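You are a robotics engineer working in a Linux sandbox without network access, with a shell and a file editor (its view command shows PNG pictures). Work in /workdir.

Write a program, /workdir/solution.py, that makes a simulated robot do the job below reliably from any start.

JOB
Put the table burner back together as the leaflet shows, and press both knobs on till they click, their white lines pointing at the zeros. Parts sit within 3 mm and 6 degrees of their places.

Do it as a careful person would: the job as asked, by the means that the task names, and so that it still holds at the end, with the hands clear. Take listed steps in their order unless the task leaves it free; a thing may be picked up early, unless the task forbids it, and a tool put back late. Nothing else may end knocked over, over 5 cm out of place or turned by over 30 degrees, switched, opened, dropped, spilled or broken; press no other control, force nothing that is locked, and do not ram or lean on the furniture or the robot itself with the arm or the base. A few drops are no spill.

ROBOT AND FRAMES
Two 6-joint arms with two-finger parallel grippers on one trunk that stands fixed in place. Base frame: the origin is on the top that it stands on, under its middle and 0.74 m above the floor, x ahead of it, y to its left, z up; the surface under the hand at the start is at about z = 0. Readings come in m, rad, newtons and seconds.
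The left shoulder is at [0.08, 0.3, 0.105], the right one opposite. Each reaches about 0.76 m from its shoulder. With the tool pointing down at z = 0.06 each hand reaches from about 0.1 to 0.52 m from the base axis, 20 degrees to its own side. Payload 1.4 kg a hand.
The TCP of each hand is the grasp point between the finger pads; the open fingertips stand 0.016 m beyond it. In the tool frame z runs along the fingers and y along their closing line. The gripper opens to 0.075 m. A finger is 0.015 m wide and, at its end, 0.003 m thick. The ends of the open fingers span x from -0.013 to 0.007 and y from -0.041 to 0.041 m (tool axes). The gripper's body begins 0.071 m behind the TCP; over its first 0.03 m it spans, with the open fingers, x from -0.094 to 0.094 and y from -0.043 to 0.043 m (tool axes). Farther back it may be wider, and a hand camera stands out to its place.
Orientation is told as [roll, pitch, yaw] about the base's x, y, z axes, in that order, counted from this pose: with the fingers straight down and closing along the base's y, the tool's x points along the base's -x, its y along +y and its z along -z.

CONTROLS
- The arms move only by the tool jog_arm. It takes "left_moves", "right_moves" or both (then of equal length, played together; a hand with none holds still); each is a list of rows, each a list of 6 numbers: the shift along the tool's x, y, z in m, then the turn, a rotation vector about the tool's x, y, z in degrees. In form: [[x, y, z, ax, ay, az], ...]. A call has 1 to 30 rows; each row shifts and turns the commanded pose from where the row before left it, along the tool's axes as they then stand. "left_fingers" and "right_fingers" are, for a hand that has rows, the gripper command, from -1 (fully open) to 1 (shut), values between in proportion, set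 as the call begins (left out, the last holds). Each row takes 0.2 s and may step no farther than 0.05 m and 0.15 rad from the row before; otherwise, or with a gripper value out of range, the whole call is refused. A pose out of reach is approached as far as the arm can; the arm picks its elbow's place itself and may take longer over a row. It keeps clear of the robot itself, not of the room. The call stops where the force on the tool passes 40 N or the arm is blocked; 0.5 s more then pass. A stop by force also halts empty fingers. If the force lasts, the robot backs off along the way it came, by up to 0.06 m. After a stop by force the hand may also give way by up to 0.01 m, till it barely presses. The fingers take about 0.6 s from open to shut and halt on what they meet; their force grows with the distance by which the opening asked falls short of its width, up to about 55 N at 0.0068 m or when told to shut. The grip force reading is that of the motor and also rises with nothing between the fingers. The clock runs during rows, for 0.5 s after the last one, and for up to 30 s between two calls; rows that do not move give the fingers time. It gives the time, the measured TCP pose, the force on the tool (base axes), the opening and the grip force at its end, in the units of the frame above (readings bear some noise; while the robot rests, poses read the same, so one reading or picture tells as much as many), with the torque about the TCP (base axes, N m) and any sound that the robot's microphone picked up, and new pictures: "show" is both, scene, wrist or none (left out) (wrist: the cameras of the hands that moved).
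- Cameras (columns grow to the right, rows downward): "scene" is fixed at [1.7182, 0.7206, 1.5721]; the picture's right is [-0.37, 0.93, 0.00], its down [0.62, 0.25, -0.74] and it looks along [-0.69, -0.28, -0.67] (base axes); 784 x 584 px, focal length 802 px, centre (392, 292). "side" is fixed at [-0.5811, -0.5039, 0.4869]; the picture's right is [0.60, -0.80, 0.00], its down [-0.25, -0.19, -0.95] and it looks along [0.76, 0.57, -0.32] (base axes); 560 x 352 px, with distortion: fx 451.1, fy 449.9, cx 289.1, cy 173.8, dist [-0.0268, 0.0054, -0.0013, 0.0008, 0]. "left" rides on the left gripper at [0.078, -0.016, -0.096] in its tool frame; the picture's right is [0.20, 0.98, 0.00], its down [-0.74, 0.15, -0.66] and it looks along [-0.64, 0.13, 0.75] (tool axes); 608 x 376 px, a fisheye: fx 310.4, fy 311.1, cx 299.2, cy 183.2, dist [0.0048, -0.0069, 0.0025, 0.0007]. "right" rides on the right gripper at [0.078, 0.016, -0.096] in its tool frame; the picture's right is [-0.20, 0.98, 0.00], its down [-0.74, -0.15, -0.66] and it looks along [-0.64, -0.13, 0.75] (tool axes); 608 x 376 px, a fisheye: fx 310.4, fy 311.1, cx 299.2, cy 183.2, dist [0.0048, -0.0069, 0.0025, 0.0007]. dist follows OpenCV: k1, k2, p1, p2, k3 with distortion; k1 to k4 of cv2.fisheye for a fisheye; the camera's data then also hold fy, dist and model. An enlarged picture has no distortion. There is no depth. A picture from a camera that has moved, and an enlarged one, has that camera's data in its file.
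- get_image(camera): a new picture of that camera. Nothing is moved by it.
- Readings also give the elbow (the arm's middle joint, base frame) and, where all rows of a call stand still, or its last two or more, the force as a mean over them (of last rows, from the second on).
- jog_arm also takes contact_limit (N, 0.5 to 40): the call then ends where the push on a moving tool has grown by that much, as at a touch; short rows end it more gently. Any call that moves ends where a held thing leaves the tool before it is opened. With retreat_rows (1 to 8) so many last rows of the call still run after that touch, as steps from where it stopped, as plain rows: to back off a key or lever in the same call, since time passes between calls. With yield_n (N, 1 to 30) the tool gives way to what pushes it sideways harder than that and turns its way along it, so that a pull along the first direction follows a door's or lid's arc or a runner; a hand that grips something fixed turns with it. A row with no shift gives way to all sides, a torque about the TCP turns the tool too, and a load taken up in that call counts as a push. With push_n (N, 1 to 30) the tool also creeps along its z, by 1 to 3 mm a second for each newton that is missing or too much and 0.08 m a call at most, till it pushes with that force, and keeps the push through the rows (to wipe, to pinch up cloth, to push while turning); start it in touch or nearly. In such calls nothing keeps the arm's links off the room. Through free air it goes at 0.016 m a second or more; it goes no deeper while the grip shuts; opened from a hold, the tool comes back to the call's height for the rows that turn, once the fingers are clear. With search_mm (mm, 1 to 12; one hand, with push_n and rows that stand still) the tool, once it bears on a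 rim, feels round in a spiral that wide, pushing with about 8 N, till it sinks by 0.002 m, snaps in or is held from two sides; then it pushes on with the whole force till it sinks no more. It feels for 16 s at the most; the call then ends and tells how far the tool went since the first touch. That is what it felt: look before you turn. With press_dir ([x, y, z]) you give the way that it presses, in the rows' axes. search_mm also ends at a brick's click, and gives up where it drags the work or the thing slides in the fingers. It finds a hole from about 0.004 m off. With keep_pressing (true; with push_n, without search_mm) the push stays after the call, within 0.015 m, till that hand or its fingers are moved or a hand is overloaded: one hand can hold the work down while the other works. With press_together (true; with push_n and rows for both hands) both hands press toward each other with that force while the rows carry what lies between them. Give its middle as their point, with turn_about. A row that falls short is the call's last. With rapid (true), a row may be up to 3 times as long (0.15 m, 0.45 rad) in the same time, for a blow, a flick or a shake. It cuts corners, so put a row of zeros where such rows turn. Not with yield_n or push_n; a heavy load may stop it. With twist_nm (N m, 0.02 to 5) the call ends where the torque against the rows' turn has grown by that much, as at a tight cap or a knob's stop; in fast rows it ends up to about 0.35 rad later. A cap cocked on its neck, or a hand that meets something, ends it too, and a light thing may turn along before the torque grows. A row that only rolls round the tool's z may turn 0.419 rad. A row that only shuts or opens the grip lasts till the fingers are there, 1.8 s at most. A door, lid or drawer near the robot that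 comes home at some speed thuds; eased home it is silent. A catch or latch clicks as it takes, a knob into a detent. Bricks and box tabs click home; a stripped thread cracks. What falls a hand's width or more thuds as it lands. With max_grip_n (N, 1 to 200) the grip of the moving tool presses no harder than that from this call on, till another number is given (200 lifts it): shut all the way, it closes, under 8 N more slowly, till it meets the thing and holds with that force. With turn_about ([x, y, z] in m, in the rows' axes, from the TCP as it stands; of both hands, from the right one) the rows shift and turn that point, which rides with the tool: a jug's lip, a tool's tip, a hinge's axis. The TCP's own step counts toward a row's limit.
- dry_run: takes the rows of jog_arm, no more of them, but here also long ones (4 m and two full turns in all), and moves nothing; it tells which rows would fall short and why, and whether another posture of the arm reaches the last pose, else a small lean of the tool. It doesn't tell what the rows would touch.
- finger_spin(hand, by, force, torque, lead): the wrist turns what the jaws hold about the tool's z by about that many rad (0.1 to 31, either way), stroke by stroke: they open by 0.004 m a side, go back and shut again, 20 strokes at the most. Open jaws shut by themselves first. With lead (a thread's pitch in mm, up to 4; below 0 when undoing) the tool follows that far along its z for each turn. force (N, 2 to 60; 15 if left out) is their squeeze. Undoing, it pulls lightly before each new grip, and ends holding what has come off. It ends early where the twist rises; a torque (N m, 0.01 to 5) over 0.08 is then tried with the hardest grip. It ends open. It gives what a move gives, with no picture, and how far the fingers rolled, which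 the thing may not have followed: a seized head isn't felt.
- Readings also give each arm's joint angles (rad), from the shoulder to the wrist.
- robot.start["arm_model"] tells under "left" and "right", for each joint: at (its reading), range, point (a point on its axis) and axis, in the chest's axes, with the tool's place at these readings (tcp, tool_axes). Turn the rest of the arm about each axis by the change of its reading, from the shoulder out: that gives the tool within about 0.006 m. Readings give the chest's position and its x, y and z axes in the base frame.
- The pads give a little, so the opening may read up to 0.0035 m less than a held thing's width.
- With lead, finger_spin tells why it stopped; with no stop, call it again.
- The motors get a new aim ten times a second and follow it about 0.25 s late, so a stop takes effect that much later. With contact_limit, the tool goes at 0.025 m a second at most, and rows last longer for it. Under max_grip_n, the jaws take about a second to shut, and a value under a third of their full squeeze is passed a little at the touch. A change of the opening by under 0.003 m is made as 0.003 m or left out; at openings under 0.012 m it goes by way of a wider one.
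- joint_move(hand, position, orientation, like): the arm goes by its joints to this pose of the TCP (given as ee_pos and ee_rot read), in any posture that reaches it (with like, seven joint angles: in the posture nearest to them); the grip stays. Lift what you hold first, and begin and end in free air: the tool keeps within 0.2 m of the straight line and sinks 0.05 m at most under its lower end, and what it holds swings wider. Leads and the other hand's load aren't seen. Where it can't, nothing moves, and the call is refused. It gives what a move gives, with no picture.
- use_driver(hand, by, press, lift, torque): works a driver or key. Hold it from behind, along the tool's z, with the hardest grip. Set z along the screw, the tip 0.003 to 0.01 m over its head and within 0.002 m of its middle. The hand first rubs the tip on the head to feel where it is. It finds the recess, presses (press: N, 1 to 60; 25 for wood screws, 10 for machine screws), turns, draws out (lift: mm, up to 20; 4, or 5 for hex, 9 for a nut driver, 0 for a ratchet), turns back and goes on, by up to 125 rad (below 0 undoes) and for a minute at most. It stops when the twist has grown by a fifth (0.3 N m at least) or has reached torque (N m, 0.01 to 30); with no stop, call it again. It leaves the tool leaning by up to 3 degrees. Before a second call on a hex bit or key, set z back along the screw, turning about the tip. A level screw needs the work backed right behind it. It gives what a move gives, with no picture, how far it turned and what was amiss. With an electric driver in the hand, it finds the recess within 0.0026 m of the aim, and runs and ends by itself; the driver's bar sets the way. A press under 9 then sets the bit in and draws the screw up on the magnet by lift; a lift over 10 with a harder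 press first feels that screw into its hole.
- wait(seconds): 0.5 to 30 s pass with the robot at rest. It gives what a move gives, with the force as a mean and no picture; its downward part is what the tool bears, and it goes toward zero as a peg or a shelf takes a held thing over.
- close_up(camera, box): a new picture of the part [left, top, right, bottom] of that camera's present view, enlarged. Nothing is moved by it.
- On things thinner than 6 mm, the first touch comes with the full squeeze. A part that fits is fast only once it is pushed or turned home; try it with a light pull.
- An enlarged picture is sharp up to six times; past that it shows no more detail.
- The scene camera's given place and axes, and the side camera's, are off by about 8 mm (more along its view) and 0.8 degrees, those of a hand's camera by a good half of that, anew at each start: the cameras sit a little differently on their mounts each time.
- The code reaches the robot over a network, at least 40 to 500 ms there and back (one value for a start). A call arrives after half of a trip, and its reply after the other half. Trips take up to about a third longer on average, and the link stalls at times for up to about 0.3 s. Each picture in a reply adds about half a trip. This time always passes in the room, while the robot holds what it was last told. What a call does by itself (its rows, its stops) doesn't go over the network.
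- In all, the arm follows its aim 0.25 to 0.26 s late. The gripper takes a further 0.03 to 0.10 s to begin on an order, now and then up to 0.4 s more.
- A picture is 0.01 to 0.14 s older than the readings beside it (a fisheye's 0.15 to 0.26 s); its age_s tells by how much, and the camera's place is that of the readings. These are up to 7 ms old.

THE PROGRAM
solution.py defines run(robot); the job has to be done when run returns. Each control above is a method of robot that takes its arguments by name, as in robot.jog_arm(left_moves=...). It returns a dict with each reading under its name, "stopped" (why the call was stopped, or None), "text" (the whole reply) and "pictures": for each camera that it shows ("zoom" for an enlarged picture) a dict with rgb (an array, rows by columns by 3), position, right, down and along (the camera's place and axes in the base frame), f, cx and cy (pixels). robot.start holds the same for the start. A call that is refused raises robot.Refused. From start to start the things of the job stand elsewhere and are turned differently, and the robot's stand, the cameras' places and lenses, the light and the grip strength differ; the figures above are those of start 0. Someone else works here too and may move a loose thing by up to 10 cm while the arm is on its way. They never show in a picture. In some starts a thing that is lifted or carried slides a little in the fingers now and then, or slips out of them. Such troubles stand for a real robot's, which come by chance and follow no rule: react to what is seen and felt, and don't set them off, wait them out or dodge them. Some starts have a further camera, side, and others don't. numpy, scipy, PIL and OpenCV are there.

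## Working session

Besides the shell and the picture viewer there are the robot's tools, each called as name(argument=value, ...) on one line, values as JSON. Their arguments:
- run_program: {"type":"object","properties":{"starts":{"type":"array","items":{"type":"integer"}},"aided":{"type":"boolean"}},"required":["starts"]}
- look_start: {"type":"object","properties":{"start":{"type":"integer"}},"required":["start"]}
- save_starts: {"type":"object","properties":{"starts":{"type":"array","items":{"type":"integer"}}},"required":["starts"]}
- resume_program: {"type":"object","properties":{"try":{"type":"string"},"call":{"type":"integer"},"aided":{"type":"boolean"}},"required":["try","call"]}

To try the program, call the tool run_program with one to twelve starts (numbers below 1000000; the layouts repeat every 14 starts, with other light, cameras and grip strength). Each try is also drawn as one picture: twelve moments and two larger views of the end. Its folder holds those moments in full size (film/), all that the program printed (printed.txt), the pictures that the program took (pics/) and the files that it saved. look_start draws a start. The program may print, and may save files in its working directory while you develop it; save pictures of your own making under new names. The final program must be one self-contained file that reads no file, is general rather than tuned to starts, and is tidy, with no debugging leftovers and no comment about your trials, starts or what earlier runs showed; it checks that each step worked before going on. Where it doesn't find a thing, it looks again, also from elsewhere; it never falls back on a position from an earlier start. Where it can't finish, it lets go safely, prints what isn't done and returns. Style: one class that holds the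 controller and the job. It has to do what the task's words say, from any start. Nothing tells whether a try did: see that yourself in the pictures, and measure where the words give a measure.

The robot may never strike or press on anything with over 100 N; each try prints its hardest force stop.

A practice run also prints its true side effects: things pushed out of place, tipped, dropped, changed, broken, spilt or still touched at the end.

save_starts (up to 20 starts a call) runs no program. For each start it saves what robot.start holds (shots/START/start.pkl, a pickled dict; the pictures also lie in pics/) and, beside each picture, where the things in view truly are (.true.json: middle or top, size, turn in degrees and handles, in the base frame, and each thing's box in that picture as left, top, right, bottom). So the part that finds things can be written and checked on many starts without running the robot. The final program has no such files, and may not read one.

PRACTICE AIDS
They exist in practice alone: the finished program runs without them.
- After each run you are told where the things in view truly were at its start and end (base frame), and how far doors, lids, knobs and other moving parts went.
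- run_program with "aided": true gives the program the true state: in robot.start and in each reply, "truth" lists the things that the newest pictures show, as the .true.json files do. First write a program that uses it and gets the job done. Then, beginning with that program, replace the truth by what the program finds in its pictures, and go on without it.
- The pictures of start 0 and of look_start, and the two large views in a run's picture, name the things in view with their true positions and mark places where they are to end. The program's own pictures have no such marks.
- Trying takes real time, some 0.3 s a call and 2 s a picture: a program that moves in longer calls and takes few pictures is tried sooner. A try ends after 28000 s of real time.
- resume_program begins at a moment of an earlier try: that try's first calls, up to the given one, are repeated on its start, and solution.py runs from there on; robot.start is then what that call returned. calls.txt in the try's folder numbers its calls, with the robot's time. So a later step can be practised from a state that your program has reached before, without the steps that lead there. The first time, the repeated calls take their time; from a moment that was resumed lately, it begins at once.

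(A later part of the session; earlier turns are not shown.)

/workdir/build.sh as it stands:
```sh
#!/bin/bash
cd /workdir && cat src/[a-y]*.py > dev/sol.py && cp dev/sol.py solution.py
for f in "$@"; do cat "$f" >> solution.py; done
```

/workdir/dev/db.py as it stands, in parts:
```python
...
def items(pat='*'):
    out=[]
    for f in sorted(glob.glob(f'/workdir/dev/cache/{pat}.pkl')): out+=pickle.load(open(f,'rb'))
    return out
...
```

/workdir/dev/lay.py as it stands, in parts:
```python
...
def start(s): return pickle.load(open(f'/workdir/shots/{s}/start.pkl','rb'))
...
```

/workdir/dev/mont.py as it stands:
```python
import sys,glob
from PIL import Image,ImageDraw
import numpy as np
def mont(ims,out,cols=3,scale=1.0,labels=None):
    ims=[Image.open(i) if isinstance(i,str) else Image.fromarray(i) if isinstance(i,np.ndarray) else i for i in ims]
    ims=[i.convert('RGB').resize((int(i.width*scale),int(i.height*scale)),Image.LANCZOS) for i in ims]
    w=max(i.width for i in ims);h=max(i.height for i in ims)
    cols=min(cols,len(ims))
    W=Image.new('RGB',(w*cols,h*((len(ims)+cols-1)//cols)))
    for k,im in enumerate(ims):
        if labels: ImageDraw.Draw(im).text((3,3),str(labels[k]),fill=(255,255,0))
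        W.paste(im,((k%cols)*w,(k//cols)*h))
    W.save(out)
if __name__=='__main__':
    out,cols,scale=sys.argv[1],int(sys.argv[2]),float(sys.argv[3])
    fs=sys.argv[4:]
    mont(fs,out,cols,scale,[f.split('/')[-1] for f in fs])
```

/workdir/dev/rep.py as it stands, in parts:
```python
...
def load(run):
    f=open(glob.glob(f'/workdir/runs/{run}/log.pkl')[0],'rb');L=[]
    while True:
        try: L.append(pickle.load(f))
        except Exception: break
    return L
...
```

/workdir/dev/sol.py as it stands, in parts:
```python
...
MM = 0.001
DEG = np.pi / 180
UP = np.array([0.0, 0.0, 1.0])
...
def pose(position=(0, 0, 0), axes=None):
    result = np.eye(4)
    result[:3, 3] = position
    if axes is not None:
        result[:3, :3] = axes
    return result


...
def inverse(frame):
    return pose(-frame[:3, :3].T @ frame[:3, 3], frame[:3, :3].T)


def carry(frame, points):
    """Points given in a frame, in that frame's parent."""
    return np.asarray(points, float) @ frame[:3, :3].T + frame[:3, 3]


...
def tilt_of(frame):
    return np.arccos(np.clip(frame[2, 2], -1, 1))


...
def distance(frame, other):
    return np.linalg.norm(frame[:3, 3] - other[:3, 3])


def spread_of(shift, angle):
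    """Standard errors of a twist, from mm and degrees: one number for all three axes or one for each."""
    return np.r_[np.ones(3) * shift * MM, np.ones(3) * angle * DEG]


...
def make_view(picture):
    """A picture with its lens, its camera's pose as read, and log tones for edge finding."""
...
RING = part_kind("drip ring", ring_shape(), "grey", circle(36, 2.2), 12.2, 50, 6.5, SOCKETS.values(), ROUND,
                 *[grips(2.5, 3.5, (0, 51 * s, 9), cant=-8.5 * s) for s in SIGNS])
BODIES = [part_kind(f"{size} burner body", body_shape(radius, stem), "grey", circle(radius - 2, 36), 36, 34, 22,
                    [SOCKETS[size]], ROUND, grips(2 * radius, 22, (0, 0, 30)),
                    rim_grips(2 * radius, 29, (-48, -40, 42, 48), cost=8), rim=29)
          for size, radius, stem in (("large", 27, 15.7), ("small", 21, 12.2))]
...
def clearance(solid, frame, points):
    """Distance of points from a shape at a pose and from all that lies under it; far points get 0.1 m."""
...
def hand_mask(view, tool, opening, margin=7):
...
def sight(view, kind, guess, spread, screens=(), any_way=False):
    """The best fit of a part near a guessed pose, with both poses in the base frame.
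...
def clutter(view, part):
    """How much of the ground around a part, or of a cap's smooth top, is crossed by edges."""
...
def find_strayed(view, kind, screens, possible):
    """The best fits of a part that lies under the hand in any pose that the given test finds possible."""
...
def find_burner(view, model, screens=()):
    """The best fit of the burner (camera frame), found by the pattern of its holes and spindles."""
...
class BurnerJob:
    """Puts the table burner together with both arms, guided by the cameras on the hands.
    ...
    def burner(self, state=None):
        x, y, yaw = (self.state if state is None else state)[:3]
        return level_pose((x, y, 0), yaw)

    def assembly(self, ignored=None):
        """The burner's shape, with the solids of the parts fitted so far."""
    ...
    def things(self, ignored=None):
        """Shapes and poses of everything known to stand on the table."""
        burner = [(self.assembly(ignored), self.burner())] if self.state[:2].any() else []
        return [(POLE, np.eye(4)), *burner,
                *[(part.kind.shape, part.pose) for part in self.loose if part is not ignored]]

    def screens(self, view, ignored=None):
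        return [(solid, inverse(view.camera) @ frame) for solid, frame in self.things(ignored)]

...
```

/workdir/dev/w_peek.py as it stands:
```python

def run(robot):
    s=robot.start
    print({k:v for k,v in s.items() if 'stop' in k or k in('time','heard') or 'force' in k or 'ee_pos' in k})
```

resume_program(try="031_start159", call=148, aided=true)

```text
start 159: the program ran to its end; ended at 227 s after 0 calls; force stops 1, the hardest at 40 N; side effects: burner body large is still touched; picture: runs/036_start159/film.png
truly, at the start (base frame, m): table burner middle [0.321, 0.044, 0.033], turned -130.0 degrees; drip ring middle [0.246, 0.455, 0.011], turned -86.0 degrees; large burner body middle [0.447, 0.342, 0.022], turned -86.0 degrees; large flame crown middle [0.385, -0.226, 0.012], turned -90.0 degrees; large burner cap middle [0.279, 0.33, 0.011], turned -86.0 degrees; pan support middle [0.403, 0.461, 0.031], turned -86.0 degrees; drip ring middle [0.277, -0.352, 0.011], turned -90.0 degrees; small burner body middle [0.47, -0.226, 0.022], turned -90.0 degrees; small flame crown middle [0.362, 0.336, 0.012], turned -86.0 degrees; small burner cap middle [0.302, -0.225, 0.011], turned -90.0 degrees; pan support middle [0.434, -0.348, 0.031], turned -90.0 degrees; gas knob middle [0.211, 0.348, 0.016], turned -51.0 degrees; gas knob middle [0.242, -0.268, 0.016], turned -171.0 degrees; right burner tray middle [0.359, -0.3, 0.007], turned -90.0 degrees; left burner tray middle [0.332, 0.409, 0.007], turned -86.0 degrees; burner leaflet middle [0.645, 0.028, 0.133], turned -90.0 degrees
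truly, at the end (base frame, m): table burner middle [0.321, 0.044, 0.033], turned -130.0 degrees; drip ring middle [0.393, 0.086, 0.057], turned 170.0 degrees; large burner body middle [0.394, 0.086, 0.07], turned -126.0 degrees; large flame crown middle [0.385, -0.226, 0.012], turned -90.0 degrees; large burner cap middle [0.279, 0.33, 0.011], turned -86.0 degrees; pan support middle [0.403, 0.461, 0.031], turned -86.0 degrees; drip ring middle [0.293, -0.032, 0.057], turned 48.0 degrees; small burner body middle [0.47, -0.226, 0.022], turned -90.0 degrees; small flame crown middle [0.362, 0.336, 0.012], turned -86.0 degrees; small burner cap middle [0.302, -0.225, 0.011], turned -90.0 degrees; pan support middle [0.434, -0.348, 0.031], turned -90.0 degrees; gas knob middle [0.211, 0.348, 0.016], turned -51.0 degrees; gas knob middle [0.242, -0.268, 0.016], turned -171.0 degrees; red staff t-shirt middle [0.188, -0.587, 0.044], its own corners (two of the hem, then the upper outer ends) [[0.179, -0.493, 0.005], [0.207, -0.597, 0.002], [0.058, -0.506, 0.012], [0.247, -0.517, 0.001]], the middle of its top edge [0.155, -0.698, 0.005], 12% lying open; burner leaflet middle [0.645, 0.028, 0.133], turned -90.0 degrees; right burner tray middle [0.359, -0.3, 0.007], turned -90.0 degrees
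{'stopped': None, 'time': 227.4, 'left_ee_pos': [0.3932, 0.0934, 0.0892], 'left_contact_force': [1.4, 0.3, -0.7], 'left_finger_force': 52.8, 'right_ee_pos': [0.2187, -0.4388, 0.1556], 'right_contact_force': [-0.4, 0.1, 0.0], 'right_finger_force': 0.0, 'stops so far': '1, the hardest at 40 N'}
```

resume_program(try="031_start159", call=88, aided=true)

```text
start 159: the program ran to its end; ended at 144 s after 0 calls; force stops 0; side effects: burner drip large is still touched; picture: runs/037_start159/film.png
truly, at the start (base frame, m): table burner middle [0.321, 0.044, 0.033], turned -130.0 degrees; drip ring middle [0.246, 0.455, 0.011], turned -86.0 degrees; large burner body middle [0.447, 0.342, 0.022], turned -86.0 degrees; large flame crown middle [0.385, -0.226, 0.012], turned -90.0 degrees; large burner cap middle [0.279, 0.33, 0.011], turned -86.0 degrees; pan support middle [0.403, 0.461, 0.031], turned -86.0 degrees; drip ring middle [0.277, -0.352, 0.011], turned -90.0 degrees; small burner body middle [0.47, -0.226, 0.022], turned -90.0 degrees; small flame crown middle [0.362, 0.336, 0.012], turned -86.0 degrees; small burner cap middle [0.302, -0.225, 0.011], turned -90.0 degrees; pan support middle [0.434, -0.348, 0.031], turned -90.0 degrees; gas knob middle [0.211, 0.348, 0.016], turned -51.0 degrees; gas knob middle [0.242, -0.268, 0.016], turned -171.0 degrees; right burner tray middle [0.359, -0.3, 0.007], turned -90.0 degrees; left burner tray middle [0.332, 0.409, 0.007], turned -86.0 degrees; burner leaflet middle [0.645, 0.028, 0.133], turned -90.0 degrees
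truly, at the end (base frame, m): table burner middle [0.321, 0.044, 0.033], turned -130.0 degrees; drip ring middle [0.387, 0.084, 0.087], turned 170.0 degrees; large burner body middle [0.447, 0.342, 0.022], turned -86.0 degrees; large flame crown middle [0.385, -0.226, 0.012], turned -90.0 degrees; large burner cap middle [0.279, 0.33, 0.011], turned -86.0 degrees; pan support middle [0.403, 0.461, 0.031], turned -86.0 degrees; drip ring middle [0.277, -0.352, 0.011], turned -90.0 degrees; small burner body middle [0.47, -0.226, 0.022], turned -90.0 degrees; small flame crown middle [0.362, 0.336, 0.012], turned -86.0 degrees; small burner cap middle [0.302, -0.225, 0.011], turned -90.0 degrees; pan support middle [0.434, -0.348, 0.031], turned -90.0 degrees; gas knob middle [0.211, 0.348, 0.016], turned -51.0 degrees; gas knob middle [0.242, -0.268, 0.016], turned -171.0 degrees; red staff t-shirt middle [0.188, -0.587, 0.044], its own corners (two of the hem, then the upper outer ends) [[0.179, -0.493, 0.005], [0.207, -0.597, 0.002], [0.058, -0.506, 0.012], [0.247, -0.517, 0.001]], the middle of its top edge [0.155, -0.698, 0.005], 12% lying open; right burner tray middle [0.359, -0.3, 0.007], turned -90.0 degrees; burner leaflet middle [0.645, 0.028, 0.133], turned -90.0 degrees
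{'stopped': None, 'time': 143.7, 'left_ee_pos': [0.3545, 0.1283, 0.0945], 'left_contact_force': [-2.5, 3.2, -2.2], 'left_finger_force': 49.4, 'right_ee_pos': [0.2179, -0.44, 0.1562], 'right_contact_force': [0.3, 0.0, 0.0], 'right_finger_force': 0.0}
```

resume_program(try="031_start159", call=116, aided=true)

```text
start 159: the program ran to its end; ended at 188 s after 0 calls; force stops 0; side effects: burner drip small is still touched; picture: runs/038_start159/film.png
truly, at the start (base frame, m): table burner middle [0.321, 0.044, 0.033], turned -130.0 degrees; drip ring middle [0.246, 0.455, 0.011], turned -86.0 degrees; large burner body middle [0.447, 0.342, 0.022], turned -86.0 degrees; large flame crown middle [0.385, -0.226, 0.012], turned -90.0 degrees; large burner cap middle [0.279, 0.33, 0.011], turned -86.0 degrees; pan support middle [0.403, 0.461, 0.031], turned -86.0 degrees; drip ring middle [0.277, -0.352, 0.011], turned -90.0 degrees; small burner body middle [0.47, -0.226, 0.022], turned -90.0 degrees; small flame crown middle [0.362, 0.336, 0.012], turned -86.0 degrees; small burner cap middle [0.302, -0.225, 0.011], turned -90.0 degrees; pan support middle [0.434, -0.348, 0.031], turned -90.0 degrees; gas knob middle [0.211, 0.348, 0.016], turned -51.0 degrees; gas knob middle [0.242, -0.268, 0.016], turned -171.0 degrees; right burner tray middle [0.359, -0.3, 0.007], turned -90.0 degrees; left burner tray middle [0.332, 0.409, 0.007], turned -86.0 degrees; burner leaflet middle [0.645, 0.028, 0.133], turned -90.0 degrees
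truly, at the end (base frame, m): table burner middle [0.321, 0.044, 0.033], turned -130.0 degrees; drip ring middle [0.393, 0.086, 0.057], turned 170.0 degrees; large burner body middle [0.447, 0.342, 0.022], turned -86.0 degrees; large flame crown middle [0.385, -0.226, 0.012], turned -90.0 degrees; large burner cap middle [0.279, 0.33, 0.011], turned -86.0 degrees; pan support middle [0.403, 0.461, 0.031], turned -86.0 degrees; drip ring middle [0.292, -0.034, 0.083], turned 49.0 degrees; small burner body middle [0.47, -0.226, 0.022], turned -90.0 degrees; small flame crown middle [0.362, 0.336, 0.012], turned -86.0 degrees; small burner cap middle [0.302, -0.225, 0.011], turned -90.0 degrees; pan support middle [0.434, -0.348, 0.031], turned -90.0 degrees; gas knob middle [0.211, 0.348, 0.016], turned -51.0 degrees; gas knob middle [0.242, -0.268, 0.016], turned -171.0 degrees; left burner tray middle [0.332, 0.409, 0.007], turned -86.0 degrees; right burner tray middle [0.359, -0.3, 0.007], turned -90.0 degrees; burner leaflet middle [0.645, 0.028, 0.133], turned -90.0 degrees
{'stopped': None, 'time': 187.9, 'left_ee_pos': [0.2263, 0.4337, 0.1577], 'left_contact_force': [-0.3, 0.8, -0.7], 'left_finger_force': 0.1, 'right_ee_pos': [0.2719, -0.0841, 0.0964], 'right_contact_force': [-0.4, 0.0, -0.1], 'right_finger_force': 53.2}
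```

resume_program(try="031_start159", call=139, aided=true)

```text
start 159: the program ran to its end; ended at 218 s after 0 calls; force stops 1, the hardest at 40 N; side effects: burner body large is still touched; picture: runs/039_start159/film.png
truly, at the start (base frame, m): table burner middle [0.321, 0.044, 0.033], turned -130.0 degrees; drip ring middle [0.246, 0.455, 0.011], turned -86.0 degrees; large burner body middle [0.447, 0.342, 0.022], turned -86.0 degrees; large flame crown middle [0.385, -0.226, 0.012], turned -90.0 degrees; large burner cap middle [0.279, 0.33, 0.011], turned -86.0 degrees; pan support middle [0.403, 0.461, 0.031], turned -86.0 degrees; drip ring middle [0.277, -0.352, 0.011], turned -90.0 degrees; small burner body middle [0.47, -0.226, 0.022], turned -90.0 degrees; small flame crown middle [0.362, 0.336, 0.012], turned -86.0 degrees; small burner cap middle [0.302, -0.225, 0.011], turned -90.0 degrees; pan support middle [0.434, -0.348, 0.031], turned -90.0 degrees; gas knob middle [0.211, 0.348, 0.016], turned -51.0 degrees; gas knob middle [0.242, -0.268, 0.016], turned -171.0 degrees; right burner tray middle [0.359, -0.3, 0.007], turned -90.0 degrees; left burner tray middle [0.332, 0.409, 0.007], turned -86.0 degrees; burner leaflet middle [0.645, 0.028, 0.133], turned -90.0 degrees
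truly, at the end (base frame, m): table burner middle [0.321, 0.044, 0.033], turned -130.0 degrees; drip ring middle [0.393, 0.086, 0.057], turned 170.0 degrees; large burner body middle [0.448, 0.343, 0.108], turned -86.0 degrees; large flame crown middle [0.385, -0.226, 0.012], turned -90.0 degrees; large burner cap middle [0.279, 0.33, 0.011], turned -86.0 degrees; pan support middle [0.403, 0.461, 0.031], turned -86.0 degrees; drip ring middle [0.293, -0.032, 0.057], turned 48.0 degrees; small burner body middle [0.47, -0.226, 0.022], turned -90.0 degrees; small flame crown middle [0.362, 0.336, 0.012], turned -86.0 degrees; small burner cap middle [0.302, -0.225, 0.011], turned -90.0 degrees; pan support middle [0.434, -0.348, 0.031], turned -90.0 degrees; gas knob middle [0.211, 0.348, 0.016], turned -51.0 degrees; gas knob middle [0.242, -0.268, 0.016], turned -171.0 degrees; red staff t-shirt middle [0.188, -0.587, 0.044], its own corners (two of the hem, then the upper outer ends) [[0.179, -0.493, 0.005], [0.207, -0.597, 0.002], [0.058, -0.506, 0.012], [0.247, -0.517, 0.001]], the middle of its top edge [0.155, -0.698, 0.005], 12% lying open; left burner tray middle [0.332, 0.409, 0.007], turned -86.0 degrees; right burner tray middle [0.359, -0.3, 0.007], turned -90.0 degrees
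{'stopped': None, 'time': 217.8, 'left_ee_pos': [0.445, 0.3398, 0.1282], 'left_contact_force': [-0.6, 0.9, -1.8], 'left_finger_force': 52.8, 'right_ee_pos': [0.2187, -0.4388, 0.1557], 'right_contact_force': [-0.5, 0.1, 0.0], 'right_finger_force': 0.0, 'stops so far': '1, the hardest at 40 N'}
```

resume_program(try="031_start159", call=138, aided=true)

```text
start 159: the program ran to its end; ended at 215 s after 0 calls; force stops 1, the hardest at 40 N; side effects: burner body large is still touched; picture: runs/040_start159/film.png
truly, at the start (base frame, m): table burner middle [0.321, 0.044, 0.033], turned -130.0 degrees; drip ring middle [0.246, 0.455, 0.011], turned -86.0 degrees; large burner body middle [0.447, 0.342, 0.022], turned -86.0 degrees; large flame crown middle [0.385, -0.226, 0.012], turned -90.0 degrees; large burner cap middle [0.279, 0.33, 0.011], turned -86.0 degrees; pan support middle [0.403, 0.461, 0.031], turned -86.0 degrees; drip ring middle [0.277, -0.352, 0.011], turned -90.0 degrees; small burner body middle [0.47, -0.226, 0.022], turned -90.0 degrees; small flame crown middle [0.362, 0.336, 0.012], turned -86.0 degrees; small burner cap middle [0.302, -0.225, 0.011], turned -90.0 degrees; pan support middle [0.434, -0.348, 0.031], turned -90.0 degrees; gas knob middle [0.211, 0.348, 0.016], turned -51.0 degrees; gas knob middle [0.242, -0.268, 0.016], turned -171.0 degrees; right burner tray middle [0.359, -0.3, 0.007], turned -90.0 degrees; left burner tray middle [0.332, 0.409, 0.007], turned -86.0 degrees; burner leaflet middle [0.645, 0.028, 0.133], turned -90.0 degrees
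truly, at the end (base frame, m): table burner middle [0.321, 0.044, 0.033], turned -130.0 degrees; drip ring middle [0.393, 0.086, 0.057], turned 170.0 degrees; large burner body middle [0.447, 0.342, 0.022], turned -86.0 degrees; large flame crown middle [0.385, -0.226, 0.012], turned -90.0 degrees; large burner cap middle [0.279, 0.33, 0.011], turned -86.0 degrees; pan support middle [0.403, 0.461, 0.031], turned -86.0 degrees; drip ring middle [0.293, -0.032, 0.057], turned 48.0 degrees; small burner body middle [0.47, -0.226, 0.022], turned -90.0 degrees; small flame crown middle [0.362, 0.336, 0.012], turned -86.0 degrees; small burner cap middle [0.302, -0.225, 0.011], turned -90.0 degrees; pan support middle [0.434, -0.348, 0.031], turned -90.0 degrees; gas knob middle [0.211, 0.348, 0.016], turned -51.0 degrees; gas knob middle [0.242, -0.268, 0.016], turned -171.0 degrees; left burner tray middle [0.332, 0.409, 0.007], turned -86.0 degrees; red staff t-shirt middle [0.188, -0.587, 0.044], its own corners (two of the hem, then the upper outer ends) [[0.179, -0.493, 0.005], [0.207, -0.597, 0.002], [0.058, -0.506, 0.012], [0.247, -0.517, 0.001]], the middle of its top edge [0.155, -0.698, 0.005], 12% lying open; right burner tray middle [0.359, -0.3, 0.007], turned -90.0 degrees
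{'stopped': None, 'time': 215.4, 'left_ee_pos': [0.4442, 0.3395, 0.0419], 'left_contact_force': [-2.2, 0.7, -0.6], 'left_mean force': [-0.56, -0.14, 0.55], 'left_finger_force': 53.1, 'right_ee_pos': [0.2188, -0.4388, 0.1558], 'right_contact_force': [0.3, -0.4, -0.1], 'right_mean force': [-0.32, 0.08, 0.4], 'right_finger_force': 0.3, 'stops so far': '1, the hardest at 40 N'}
```

resume_program(try="031_start159", call=137, aided=true)

```text
start 159: the program ran to its end; ended at 214 s after 0 calls; force stops 1, the hardest at 40 N; side effects: none; picture: runs/041_start159/film.png
truly, at the start (base frame, m): table burner middle [0.321, 0.044, 0.033], turned -130.0 degrees; drip ring middle [0.246, 0.455, 0.011], turned -86.0 degrees; large burner body middle [0.447, 0.342, 0.022], turned -86.0 degrees; large flame crown middle [0.385, -0.226, 0.012], turned -90.0 degrees; large burner cap middle [0.279, 0.33, 0.011], turned -86.0 degrees; pan support middle [0.403, 0.461, 0.031], turned -86.0 degrees; drip ring middle [0.277, -0.352, 0.011], turned -90.0 degrees; small burner body middle [0.47, -0.226, 0.022], turned -90.0 degrees; small flame crown middle [0.362, 0.336, 0.012], turned -86.0 degrees; small burner cap middle [0.302, -0.225, 0.011], turned -90.0 degrees; pan support middle [0.434, -0.348, 0.031], turned -90.0 degrees; gas knob middle [0.211, 0.348, 0.016], turned -51.0 degrees; gas knob middle [0.242, -0.268, 0.016], turned -171.0 degrees; right burner tray middle [0.359, -0.3, 0.007], turned -90.0 degrees; left burner tray middle [0.332, 0.409, 0.007], turned -86.0 degrees; burner leaflet middle [0.645, 0.028, 0.133], turned -90.0 degrees
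truly, at the end (base frame, m): table burner middle [0.321, 0.044, 0.033], turned -130.0 degrees; drip ring middle [0.393, 0.086, 0.057], turned 170.0 degrees; large burner body middle [0.447, 0.342, 0.022], turned -86.0 degrees; large flame crown middle [0.385, -0.226, 0.012], turned -90.0 degrees; large burner cap middle [0.279, 0.33, 0.011], turned -86.0 degrees; pan support middle [0.403, 0.461, 0.031], turned -86.0 degrees; drip ring middle [0.293, -0.032, 0.057], turned 48.0 degrees; small burner body middle [0.47, -0.226, 0.022], turned -90.0 degrees; small flame crown middle [0.362, 0.336, 0.012], turned -86.0 degrees; small burner cap middle [0.302, -0.225, 0.011], turned -90.0 degrees; pan support middle [0.434, -0.348, 0.031], turned -90.0 degrees; gas knob middle [0.211, 0.348, 0.016], turned -51.0 degrees; gas knob middle [0.242, -0.268, 0.016], turned -171.0 degrees; left burner tray middle [0.332, 0.409, 0.007], turned -86.0 degrees; red staff t-shirt middle [0.188, -0.587, 0.044], its own corners (two of the hem, then the upper outer ends) [[0.179, -0.493, 0.005], [0.207, -0.597, 0.002], [0.058, -0.506, 0.012], [0.247, -0.517, 0.001]], the middle of its top edge [0.155, -0.698, 0.005], 12% lying open; right burner tray middle [0.359, -0.3, 0.007], turned -90.0 degrees
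{'stopped': None, 'time': 213.5, 'left_ee_pos': [0.4444, 0.3395, 0.0424], 'left_contact_force': [0.0, 1.0, 0.0], 'left_finger_force': 0.1, 'right_ee_pos': [0.2187, -0.4388, 0.1558], 'right_contact_force': [-0.5, 0.1, 0.1], 'right_finger_force': 0.0, 'stops so far': '1, the hardest at 40 N'}
```

resume_program(try="031_start159", call=124, aided=true)

```text
start 159: the program ran to its end; ended at 193 s after 0 calls; force stops 0; side effects: burner drip small is still touched; picture: runs/042_start159/film.png
truly, at the start (base frame, m): table burner middle [0.321, 0.044, 0.033], turned -130.0 degrees; drip ring middle [0.246, 0.455, 0.011], turned -86.0 degrees; large burner body middle [0.447, 0.342, 0.022], turned -86.0 degrees; large flame crown middle [0.385, -0.226, 0.012], turned -90.0 degrees; large burner cap middle [0.279, 0.33, 0.011], turned -86.0 degrees; pan support middle [0.403, 0.461, 0.031], turned -86.0 degrees; drip ring middle [0.277, -0.352, 0.011], turned -90.0 degrees; small burner body middle [0.47, -0.226, 0.022], turned -90.0 degrees; small flame crown middle [0.362, 0.336, 0.012], turned -86.0 degrees; small burner cap middle [0.302, -0.225, 0.011], turned -90.0 degrees; pan support middle [0.434, -0.348, 0.031], turned -90.0 degrees; gas knob middle [0.211, 0.348, 0.016], turned -51.0 degrees; gas knob middle [0.242, -0.268, 0.016], turned -171.0 degrees; right burner tray middle [0.359, -0.3, 0.007], turned -90.0 degrees; left burner tray middle [0.332, 0.409, 0.007], turned -86.0 degrees; burner leaflet middle [0.645, 0.028, 0.133], turned -90.0 degrees
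truly, at the end (base frame, m): table burner middle [0.321, 0.044, 0.033], turned -130.0 degrees; drip ring middle [0.393, 0.086, 0.057], turned 170.0 degrees; large burner body middle [0.447, 0.342, 0.022], turned -86.0 degrees; large flame crown middle [0.385, -0.226, 0.012], turned -90.0 degrees; large burner cap middle [0.279, 0.33, 0.011], turned -86.0 degrees; pan support middle [0.403, 0.461, 0.031], turned -86.0 degrees; drip ring middle [0.293, -0.035, 0.057], turned 49.0 degrees; small burner body middle [0.47, -0.226, 0.022], turned -90.0 degrees; small flame crown middle [0.362, 0.336, 0.012], turned -86.0 degrees; small burner cap middle [0.302, -0.225, 0.011], turned -90.0 degrees; pan support middle [0.434, -0.348, 0.031], turned -90.0 degrees; gas knob middle [0.211, 0.348, 0.016], turned -51.0 degrees; gas knob middle [0.242, -0.268, 0.016], turned -171.0 degrees; left burner tray middle [0.332, 0.409, 0.007], turned -86.0 degrees; right burner tray middle [0.359, -0.3, 0.007], turned -90.0 degrees; burner leaflet middle [0.645, 0.028, 0.133], turned -90.0 degrees
{'stopped': None, 'time': 193.3, 'left_ee_pos': [0.2263, 0.4339, 0.1575], 'left_contact_force': [-0.4, 0.0, 0.7], 'left_finger_force': 0.0, 'right_ee_pos': [0.2722, -0.0836, 0.0691], 'right_contact_force': [-1.2, -1.2, 6.5], 'right_finger_force': 52.0}
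```

```bash
cd /workdir; ls runs/031_start159/pics/*.png | xargs -n1 basename | sed -n '33,52p' | tr '\n' ' '; cd dev; python - <<'E'
from rep import *
L=load('032_start159');p=0
for i,(n,kw,r) in enumerate(L):
    if 108<i<142:
      if n=='jog_arm':
        h='left' if 'left_moves' in kw else 'right'
        F=np.array(r[h+'_contact_force'])
        print(i,round(r['time']-p,1),h,len(kw[h+'_moves']),{k:round(v,2) for k,v in kw.items() if 'moves' not in k and k!='press_dir'},r[h+'_ee_pos'],F,r[h+'_opening']);p=r['time']
      else: print(i,n)
E
```

```text
091_right.png 097_left.png 101_zoom.png 109_zoom.png 113_zoom.png 118_zoom.png 121_zoom.png 129_right.png 132_zoom.png 140_zoom.png 143_zoom.png 147_zoom.png 150_zoom.png 157_left.png 160_zoom.png 167_zoom.png 172_zoom.png 176_zoom.png 179_zoom.png 186_right.png 109 175.3 right 4 {} [0.2758, -0.302, 0.0468] [1.2 0.5 0.8] 0.0178
110 close_up
111 1.0 right 1 {} [0.2767, -0.3024, 0.0409] [2.6 0.7 0.7] 0.0178
112 1.2 right 3 {'contact_limit': 9} [0.2761, -0.3048, 0.0276] [ 2.  -0.2  0.2] 0.0178
113 1.2 right 2 {'right_fingers': 1.0} [0.2758, -0.3045, 0.027] [1.4 0.1 0.7] 0.0003
114 2.0 right 7 {} [0.2767, -0.3052, 0.101] [-1.  -0.2 -2.4] 0.0003
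115 6.7 right 30 {} [0.2707, -0.0861, 0.1011] [ 1.   0.4 -1.1] 0.0003
116 1.2 right 3 {} [0.2714, -0.0853, 0.0956] [0.8 1.2 0.6] 0.0003
117 close_up
118 1.5 right 3 {} [0.2713, -0.0841, 0.0816] [-0.5  0.3 -0.2] 0.0003
119 1.0 right 2 {} [0.2726, -0.0848, 0.0803] [-0.5 -0.1 -0.8] 0.0003
120 1.0 right 2 {} [0.2725, -0.0844, 0.0801] [ 0.1  0.6 -0.4] 0.0003
121 close_up
122 1.1 right 1 {} [0.2723, -0.0849, 0.0774] [1.7 1.7 0.4] 0.0003
123 0.9 right 1 {'contact_limit': 9} [0.2722, -0.0846, 0.0731] [ 0.2 -0.2  0. ] 0.0003
124 1.0 right 2 {'contact_limit': 9} [0.2726, -0.0854, 0.0684] [-1.4  0.8  8.4] 0.0003
125 close_up
126 1.3 right 2 {'right_fingers': 0.73} [0.2728, -0.0846, 0.0673] [-0.6 -0.5  1.3] 0.0103
127 1.4 right 4 {} [0.2716, -0.0875, 0.0866] [ 0.2  0.6 -0.8] 0.0103
128 close_up
129 2.0 right 2 {} [0.2706, -0.0886, 0.1117] [-0.1  0.1 -2.2] 0.0103
130 5.2 right 23 {} [0.2193, -0.4386, 0.1554] [-1.5  2.6 -2.1] 0.0103
131 1.0 right 2 {} [0.2183, -0.438, 0.1558] [ 0.4 -0.4 -0.1] 0.0103
132 6.6 left 30 {'left_fingers': -0.84} [0.4349, 0.3532, 0.092] [-2.1  0.8 -0.4] 0.069
133 1.0 left 2 {'left_fingers': -0.84} [0.4478, 0.3405, 0.0919] [-4.2  0.6 -1.3] 0.069
134 1.2 left 3 {} [0.4471, 0.3391, 0.0813] [0.8 0.8 0.6] 0.069
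135 get_image
136 3.2 left 3 {} [0.4473, 0.341, 0.0653] [-0.8  0.4  0.5] 0.069
137 close_up
138 1.1 left 1 {} [0.4478, 0.343, 0.0599] [ 1.2 -0.6  1. ] 0.069
139 1.6 left 5 {'contact_limit': 9} [0.4459, 0.344, 0.0386] [-1.8  0.4  0.4] 0.069
140 1.6 left 2 {'left_fingers': 1.0} [0.4455, 0.3444, 0.038] [0.2 0.1 1. ] 0.0528
141 2.6 left 8 {} [0.4457, 0.3431, 0.1271] [-1.9 -0.9 -2.2] 0.0528
```

resume_program(try="031_start159", call=125, aided=true)

```text
start 159: the program ran to its end; ended at 195 s after 0 calls; force stops 1, the hardest at 40 N; side effects: none; picture: runs/043_start159/film.png
truly, at the start (base frame, m): table burner middle [0.321, 0.044, 0.033], turned -130.0 degrees; drip ring middle [0.246, 0.455, 0.011], turned -86.0 degrees; large burner body middle [0.447, 0.342, 0.022], turned -86.0 degrees; large flame crown middle [0.385, -0.226, 0.012], turned -90.0 degrees; large burner cap middle [0.279, 0.33, 0.011], turned -86.0 degrees; pan support middle [0.403, 0.461, 0.031], turned -86.0 degrees; drip ring middle [0.277, -0.352, 0.011], turned -90.0 degrees; small burner body middle [0.47, -0.226, 0.022], turned -90.0 degrees; small flame crown middle [0.362, 0.336, 0.012], turned -86.0 degrees; small burner cap middle [0.302, -0.225, 0.011], turned -90.0 degrees; pan support middle [0.434, -0.348, 0.031], turned -90.0 degrees; gas knob middle [0.211, 0.348, 0.016], turned -51.0 degrees; gas knob middle [0.242, -0.268, 0.016], turned -171.0 degrees; right burner tray middle [0.359, -0.3, 0.007], turned -90.0 degrees; left burner tray middle [0.332, 0.409, 0.007], turned -86.0 degrees; burner leaflet middle [0.645, 0.028, 0.133], turned -90.0 degrees
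truly, at the end (base frame, m): table burner middle [0.321, 0.044, 0.033], turned -130.0 degrees; drip ring middle [0.393, 0.086, 0.057], turned 170.0 degrees; large burner body middle [0.447, 0.342, 0.022], turned -86.0 degrees; large flame crown middle [0.385, -0.226, 0.012], turned -90.0 degrees; large burner cap middle [0.279, 0.33, 0.011], turned -86.0 degrees; pan support middle [0.403, 0.461, 0.031], turned -86.0 degrees; drip ring middle [0.293, -0.032, 0.057], turned 48.0 degrees; small burner body middle [0.47, -0.226, 0.022], turned -90.0 degrees; small flame crown middle [0.362, 0.336, 0.012], turned -86.0 degrees; small burner cap middle [0.302, -0.225, 0.011], turned -90.0 degrees; pan support middle [0.434, -0.348, 0.031], turned -90.0 degrees; gas knob middle [0.211, 0.348, 0.016], turned -51.0 degrees; gas knob middle [0.242, -0.268, 0.016], turned -171.0 degrees; left burner tray middle [0.332, 0.409, 0.007], turned -86.0 degrees; right burner tray middle [0.359, -0.3, 0.007], turned -90.0 degrees; burner leaflet middle [0.645, 0.028, 0.133], turned -90.0 degrees
{'stopped': 'stopped in row 2 (right hand): the force on the tool passed its limit at 40 N (the readings are from after the stop); the commanded pose is now the measured one', 'time': 194.9, 'left_ee_pos': [0.2262, 0.4338, 0.1576], 'left_contact_force': [-0.7, 0.3, -1.2], 'left_mean force': [0.08, -0.24, -0.3], 'left_finger_force': 0.0, 'right_ee_pos': [0.2718, -0.0823, 0.068], 'right_contact_force': [-0.1, -1.0, -0.5], 'right_mean force': [-1.32, -1.07, 4.68], 'right_finger_force': 0.3, 'stops so far': '1, the hardest at 40 N', 'stopped in row 2 (right hand)': 'the force on the tool passed its limit at 40 N (the readings are from after the stop); the commanded pose is now the measured one'}
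```

```bash
cd /workdir; ./build.sh; cd dev; export OMP_NUM_THREADS=1 OPENBLAS_NUM_THREADS=1; cat lay.py | head -20; cat > t25.py <<'E'
"""strayed search on the pictures of plain run 031_start157, cameras located by the burner"""
from rep import *
import lay,json,sys,os,sol
job=BurnerJob(Record(start=lay.start(134)))
job.state[:3]=.363,.137,-179*DEG;job.back=.525
job.fitted=[Record(kind=k,seat=s,pose=job.burner()@s) for k in(RING,BODIES[0]) for s in k.seats]
def view(n,op=.075):
    f=glob.glob(f'/workdir/runs/031_start157/pics/{n}_*.png')[0];arm=job.arms['right' in f]
    v=make_view(dict(json.load(open(f[:-3]+'json')),rgb=cv2.imread(f)[...,::-1].copy()));v.tool=inverse(arm.mount)
    v.camera=v.read;v.mask=hand_mask(v,v.tool,op,12);fit=find_burner(v,job.assembly());v.camera=job.burner()@inverse(fit.pose);v.bs=fit.score
    return v
if __name__=='__main__':
  K=BODIES[1];T=pose((.534,-.03,0))
  V={n:view(n) for n in (223,227,231,234,238,242,270)}
  for n in map(int,sys.argv[1:]):
    v=V[n];s=sight(v,K,T,spread_of(3,3),job.screens(v))
    print(n,f'burner {v.bs:.2f} true part: {s.score:.2f} {s.merit:.0f}',s.pose[:3,3]/MM,f'clutter {clutter(v,s):.2f} dist {distance(v.camera,T):.2f}')
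    def possible(frame):
        hull=carry(frame,K.hull);low=hull[:,2].min()
        return -15*MM<low<.11 and hull[:,0].max()<job.back+55*MM and (low<18*MM or any(clearance(*t,hull).min()<10*MM for t in job.things()))
    for p in find_strayed(v,K,job.screens(v),possible):
        o=[sight(w,K,p.pose,spread_of(3,3),job.screens(w)) for w in V.values() if w is not v]
        print('   rim',(carry(p.pose,UP*K.rim)/MM).round(),'tilt',round(tilt_of(p.pose)/DEG),f'{p.score:.2f} {p.merit:.0f} others',[f'{x.score:.2f}/{distance(x.pose,p.pose)/MM:.0f}' for x in o])
E
(python t25.py 223 227 231 > a.txt 2>&1 & python t25.py 234 238 242 > b.txt 2>&1; wait); cat a.txt b.txt
```

```text
import pickle,json,glob
import numpy as np
def layout(s):
    things=[]
    for f in glob.glob(f'/workdir/shots/{s}/**/*.true.json',recursive=True):
        for t in json.load(open(f))['things']:
            if not any(u['name']==t['name'] and np.allclose(u['centre'],t['centre'],atol=2e-3) for u in things): things.append(t)
    return things
def start(s): return pickle.load(open(f'/workdir/shots/{s}/start.pkl','rb'))
if __name__=='__main__':
    for s in range(14):
        T=layout(s)
        out=[]
        for t in sorted(T,key=lambda t:(t['centre'][1]<0,t['name'])):
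            n=''.join(w[:2] for w in t['name'].split())
            c=t['centre']
            out.append(f"{n}({c[0]:.2f},{c[1]:.2f}"+(f",{t['yaw']:.0f}" if n in('tabu','pasu','gakn','lebutr','ributr') else '')+")")
        print(s,len(T),' '.join(out))
    print({t['name']:t['size'] for t in T})
223 burner 0.77 true part: 0.50 16 [532.17 -30.46  -1.1 ] clutter 0.72 dist 0.39
   rim [442.  38.  77.] tilt 113 0.45 23 others ['0.19/10', '0.11/5', '0.36/7', '0.16/6', '0.00/4', '0.05/5']
   rim [409. 114.  92.] tilt 43 0.54 21 others ['0.30/5', '0.23/5', '0.45/6', '0.18/4', '0.29/3', '0.22/5']
   rim [424. 117.  75.] tilt 158 0.55 20 others ['0.30/4', '0.26/5', '0.44/7', '0.29/5', '0.36/9', '0.30/6']
   rim [418. 127.  79.] tilt 51 0.46 20 others ['0.28/2', '0.19/2', '0.32/5', '0.22/4', '0.27/11', '0.26/3']
227 burner 0.70 true part: 0.45 24 [528.75 -26.96  -1.98] clutter 0.28 dist 0.36
   rim [413.  98.  92.] tilt 5 0.54 30 others ['0.28/3', '0.11/4', '0.22/3', '0.43/7', '0.22/9', '0.39/10']
   rim [403.  96.  84.] tilt 131 0.47 26 others ['0.22/1', '0.19/6', '0.26/2', '0.35/5', '0.19/1', '0.30/5']
   rim [413.  98.  93.] tilt 10 0.48 24 others ['0.21/2', '0.16/4', '0.28/3', '0.50/9', '0.18/9', '0.29/9']
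   rim [410.  99.  89.] tilt 168 0.52 24 others ['0.28/3', '0.17/2', '0.28/3', '0.40/5', '0.20/3', '0.30/2']
231 burner 0.76 true part: 0.37 11 [530.24 -29.77  -2.99] clutter 0.40 dist 0.32
   rim [524. -24.  24.] tilt 67 0.66 55 others ['0.70/2', '0.73/2', '0.03/2', '0.69/3', '0.00/0', '0.56/1']
   rim [442. 129. 102.] tilt 8 0.55 38 others ['0.30/10', '0.19/4', '0.26/2', '0.07/2', '0.48/10', '0.15/9']
   rim [519. -28.  18.] tilt 45 0.54 37 others ['0.33/2', '0.29/3', '0.00/0', '0.34/7', '0.00/0', '0.00/0']
   rim [442. 131. 103.] tilt 15 0.56 37 others ['0.28/6', '0.10/7', '0.25/2', '0.11/3', '0.35/7', '0.14/5']
234 burner 0.77 true part: 0.03 -6 [534.25 -28.8   -0.53] clutter 1.00 dist 0.38
   rim [413. 119. 100.] tilt 3 0.53 35 others ['0.47/6', '0.24/4', '0.22/7', '0.26/5', '0.24/2', '0.23/3']
   rim [412. 120. 102.] tilt 7 0.51 33 others ['0.42/6', '0.24/4', '0.23/9', '0.26/2', '0.25/3', '0.28/3']
   rim [411. 119. 101.] tilt 17 0.52 33 others ['0.47/7', '0.24/2', '0.18/7', '0.29/1', '0.21/4', '0.24/3']
   rim [408. 121. 104.] tilt 10 0.51 32 others ['0.49/8', '0.23/2', '0.18/6', '0.29/2', '0.25/4', '0.28/6']
238 burner 0.74 true part: 0.41 17 [528.   -31.16  -5.61] clutter 0.45 dist 0.33
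   rim [414.  98. 106.] tilt 6 0.56 31 others ['0.04/2', '0.32/6', '0.15/7', '0.24/5', '0.19/3', '0.50/9']
   rim [414.  99. 106.] tilt 4 0.55 30 others ['0.05/2', '0.40/7', '0.12/4', '0.25/7', '0.13/6', '0.50/8']
   rim [414. 100. 107.] tilt 7 0.55 29 others ['0.15/4', '0.37/7', '0.10/2', '0.26/4', '0.14/6', '0.53/8']
   rim [415.  99. 105.] tilt 16 0.55 29 others ['0.02/2', '0.28/3', '0.12/4', '0.21/5', '0.07/6', '0.53/6']
242 burner 0.78 true part: 0.00 -0 [534. -30.   0.] clutter 1.00 dist 0.37
   rim [427. 133. 105.] tilt 5 0.58 42 others ['0.29/2', '0.22/4', '0.27/4', '0.25/3', '0.13/6', '0.19/3']
   rim [427. 133. 105.] tilt 4 0.57 40 others ['0.27/3', '0.24/3', '0.26/5', '0.30/5', '0.11/4', '0.20/5']
   rim [427. 133. 105.] tilt 14 0.57 38 others ['0.27/2', '0.15/5', '0.23/2', '0.27/8', '0.12/6', '0.22/11']
   rim [427. 133. 104.] tilt 15 0.56 38 others ['0.21/5', '0.18/6', '0.24/4', '0.30/8', '0.25/10', '0.23/11']
```

```bash
cd /workdir; cd dev; head -c 300 t1[0-6].py t19.py t20.py t2[2-4].py; cat t6.py fake.py
```

```text
==> t10.py <==
from db import *
D=[o for o in items('010_start7') if o['view']['n']>=268]
print([(o['what'],o['view']['n']) for o in D][:14])
ims=[];V=[]
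for o in [o for o in D if o['what']=='survey'][:6]:
    v=vw(o);B=o['burner']
    things=[(POLE,np.eye(4)),(BURNER,B)]+[(KIND[k].shape,B@s) for k,s in o['fitted'
==> t11.py <==
"""Planner under random displacement of the next part. usage: t11.py seed0 seed1"""
from t6 import *
for seed in range(int(sys.argv[1]),int(sys.argv[2])):
    rng=np.random.default_rng(seed);n=seed%14;t0=time.time();r,job=make(n);when=set(rng.choice(12,3,replace=False));notes=[]
    def disturb(job,
==> t12.py <==
"""Knob anywhere near the right foot, any yaw; all else fitted."""
from t6 import *
for seed in range(int(sys.argv[1]),int(sys.argv[2])):
    rng=np.random.default_rng(seed);n=seed%14;t0=time.time();r,job=make(n)
    for kind in KINDS[:-1]:
        for p,s in zip([p for p in job.loose if p.kind is k
==> t13.py <==
from t6 import *
r,job=make(1);arm=job.arms[1]
C=[(a,r,l,ro) for a in range(-70,86,10) for r,l,ro in((.21,0,0),(.3,8,0),(.3,8,75),(.3,8,-75),(.2,0,90),(.2,0,-90),(.2,0,45),(.2,0,-45),(.36,8,75),(.36,8,-75))]
P=[(a,ra) for a in range(-90,131,10) for ra in(.1,.13,.17,.22,.28,.35,.42,.5) if a<100 or ra
==> t14.py <==
"""offline hand-over test"""
from t6 import *
r,job=make(0)
def st(a,t): return (stance_of(a,t)/[DEG,MM,MM,DEG,DEG,DEG]).round().astype(int)
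for kind,tilt,yaw in((CAPS[1],180,0),(CAPS[0],180,0),(CROWNS[1],180,0),(BODIES[1],180,0),(BODIES[1],66,0),(BODIES[1],66,0),(BODIES[0],61,0),(BODIES[0],61,0),(B
==> t15.py <==
"""plan coverage for toppled parts"""
from t6 import *
def st(a,t): return (stance_of(a,t)/[DEG,MM,MM,DEG,DEG,DEG]).round().astype(int)
for n in map(int,sys.argv[1:]):
  for kind,tilt,yaw in((BODIES[0],61,0),(BODIES[1],66,0),(BODIES[1],90,0),(KNOB,124,0)):
    r,job=make(n);out=[]
    job.loose=[p f
==> t16.py <==
from tr import *
from fake import Fake
job=unsnap('tr/020_start114_417.pkl')
r=Fake(2);r.r=dict(job.reading);r.r['text']='';r.r['left_opening']=.0212;job.robot=r
k=[p for p in job.fitted if p.kind is KNOB][0];print((job.burner()@k.seat)[:3,3])
job.fitted=without(job.fitted,k)
job.loose=[Record(kind=
==> t19.py <==
from tr import *
job=unsnap('tr/020_start114_417.pkl');a=job.arms[0];out=job.outline(a,.027)
S=np.array([DEG,MM,MM,DEG,DEG,DEG])
for az in(-56,-60,-64,-68,-72):
  for roll in(44,20,0):
    res=[]
    for level in(.08,.095,.11,.125,.14):
        t=job.raised(a,np.array([az,375,80,0,0,roll])*S,out,lev
==> t20.py <==
from rep import *
import lay
ims=[]
for n in (0,3,5,8):
  s=lay.start(n)
  for c in('scene','side'):
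    if c not in s['pictures']: continue
    p=s['pictures'][c];R=np.array([p['right'],p['down'],p['along']]);o=np.array(p['position'])
    pr=lambda X:(lambda q:np.c_[p['cx']+p['f']*q[:,0]/q[:,2],p['
==> t22.py <==
from t21 import *
def ff(view, tool, opening,rot):
    corners = finger_corners(opening) / MM
    ridges = [line(finger[k, c], finger[k + 1, c], 1) for finger in corners for k in range(5) for c in range(5)]
    tips = [line(finger[k, c - 1], finger[k, c], 0.3) for finger in corners for k in (0, 1) f
==> t23.py <==
from t21 import *
rng=np.random.default_rng(1);n=bad=0;S=[]
for run in sys.argv[1:]:
    z=zooms(run)
    for arm in job.arms:
        for f in z[arm.hand]:
            v=view(f,arm);ref=fit_fingers(v,v.tool,.06);S.append(ref.score)
            for k in range(2):
                e=rng.normal(size=6)
==> t24.py <==
from tr import *
import sol
N={k.name:k for k in KINDS};rng=np.random.default_rng(0)
job,rec,L=trace(sys.argv[1],quiet=True);J=object.__new__(sol.BurnerJob);W=[];T=[]
for r in rec:
    if r.what!='burner': continue
    J.fitted=[Record(kind=N[k],seat=s) for k,s in r.fitted];model=J.assembly();T.appe"""Offline planner test with perfect sight. usage: t6.py N[:mod] ..."""
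from fake import *
import sol
import time,sys
NAMES={k.name:k for k in KINDS};NAMES['gas knob']=KNOB
def short(k): return ''.join(w[:2] for w in k.name.split() if w not in('burner','flame'))
def make(n):
    r=Fake(n);job=BurnerJob(r);T=lay.layout(n)
    b=[t for t in T if t['name']=='table burner'][0];job.state[:3]=*b['centre'][:2],b['yaw']*DEG
    job.trays=[level_pose((*t['centre'][:2],0),(t['yaw']+(0 if t['size'][0]<t['size'][1] else 90))*DEG) for t in T if 'tray' in t['name']]
    v=Record(tone=np.zeros((8,8,3),np.float32),camera=pose((0,0,1),TOOL_DOWN),fisheye=None,centre=np.array([4,4.]),focal=np.array([1,1.]),ground=np.ones(GROUND.shape[:2],bool))
    job.surveys=[v]
    for t in T:
        if t['name'] in NAMES: job.note(Record(kind=NAMES[t['name']],pose=level_pose((*t['centre'][:2],t['foot_top_z'][0]),t['yaw']*DEG),merit=1,sure=True))
    return r,job
def play(r,job,disturb=None):
    out=[]
    try:
      while job.due() and len(out)<30:
            if disturb: disturb(job,out)
            m=job.plan(job.due()[0]);a=m.arm;kind=m.part.kind
            out.append(f"{short(kind)}{a.hand[0].upper()}{round(tilt_of(m.pick@pose(axes=TOOL_DOWN))/DEG)}:{m.cost:.1f}"+('w' if kind in(KNOB,SUPPORT) and m.grip.width>.02 else ''))
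            job.approach(a,drawn_back(m.pick,job.hover(kind,m.grip)+.015),m.grip.opening);job.follow(a,[m.pick]);a.load,a.grip,a.hold=m.part,m.grip,m.grip.hold;job.loose=without(job.loose,m.part);job.set_fingers(a,m.grip.width)
            job.approach(a,shifted(m.place,UP*(kind.depth+.02)));job.follow(a,[m.place]);p=job.let_go(a)
            if m.seat is None: out[-1]+='>(%d,%d,%d)'%tuple(p.pose[:3,3]/MM)
            else: p.seat=m.seat;job.fitted.append(p);job.loose=without(job.loose,p)
    except Exception as e:
        import traceback;out.append('FAIL '+repr(e)+('' if isinstance(e,RuntimeError) else traceback.format_exc()[-700:]))
    return out
if __name__=='__main__':
  for n in map(int,sys.argv[1:]):
    t0=time.time();r,job=make(n);out=play(r,job)
    print(n,' '.join(out),f'rows {r.rows} {time.time()-t0:.0f}s',flush=True)
from sol import *
import lay
class Fake:
    Refused=KeyError
    def __init__(s,n):
        s.start=lay.start(n);s.r={k:v for k,v in s.start.items() if k!='pictures'};s.r['stopped']=None;s.r['text']='';s.rows=0;s.calls=0
    def jog_arm(s,**kw):
        s.r=dict(s.r);s.calls+=1
        for h in('left','right'):
            if h+'_moves' not in kw: continue
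            T=pose(s.r[h+'_ee_pos'],Rotation.from_euler('xyz',s.r[h+'_ee_rot']).as_matrix()@TOOL_DOWN)
            assert 1<=len(kw[h+'_moves'])<=30
            for row in np.array(kw[h+'_moves']):
                assert np.linalg.norm(row[:3])<.05 and np.linalg.norm(row[3:])*DEG<.15,row
                T=T@twist_pose(row*[1,1,1,DEG,DEG,DEG]);s.rows+=1
            s.r[h+'_ee_pos']=T[:3,3];s.r[h+'_ee_rot']=Rotation.from_matrix(T[:3,:3]@TOOL_DOWN).as_euler('xyz')
            if h+'_fingers' in kw: s.r[h+'_opening']=(1-kw[h+'_fingers'])/2*.075
        return s.r
```

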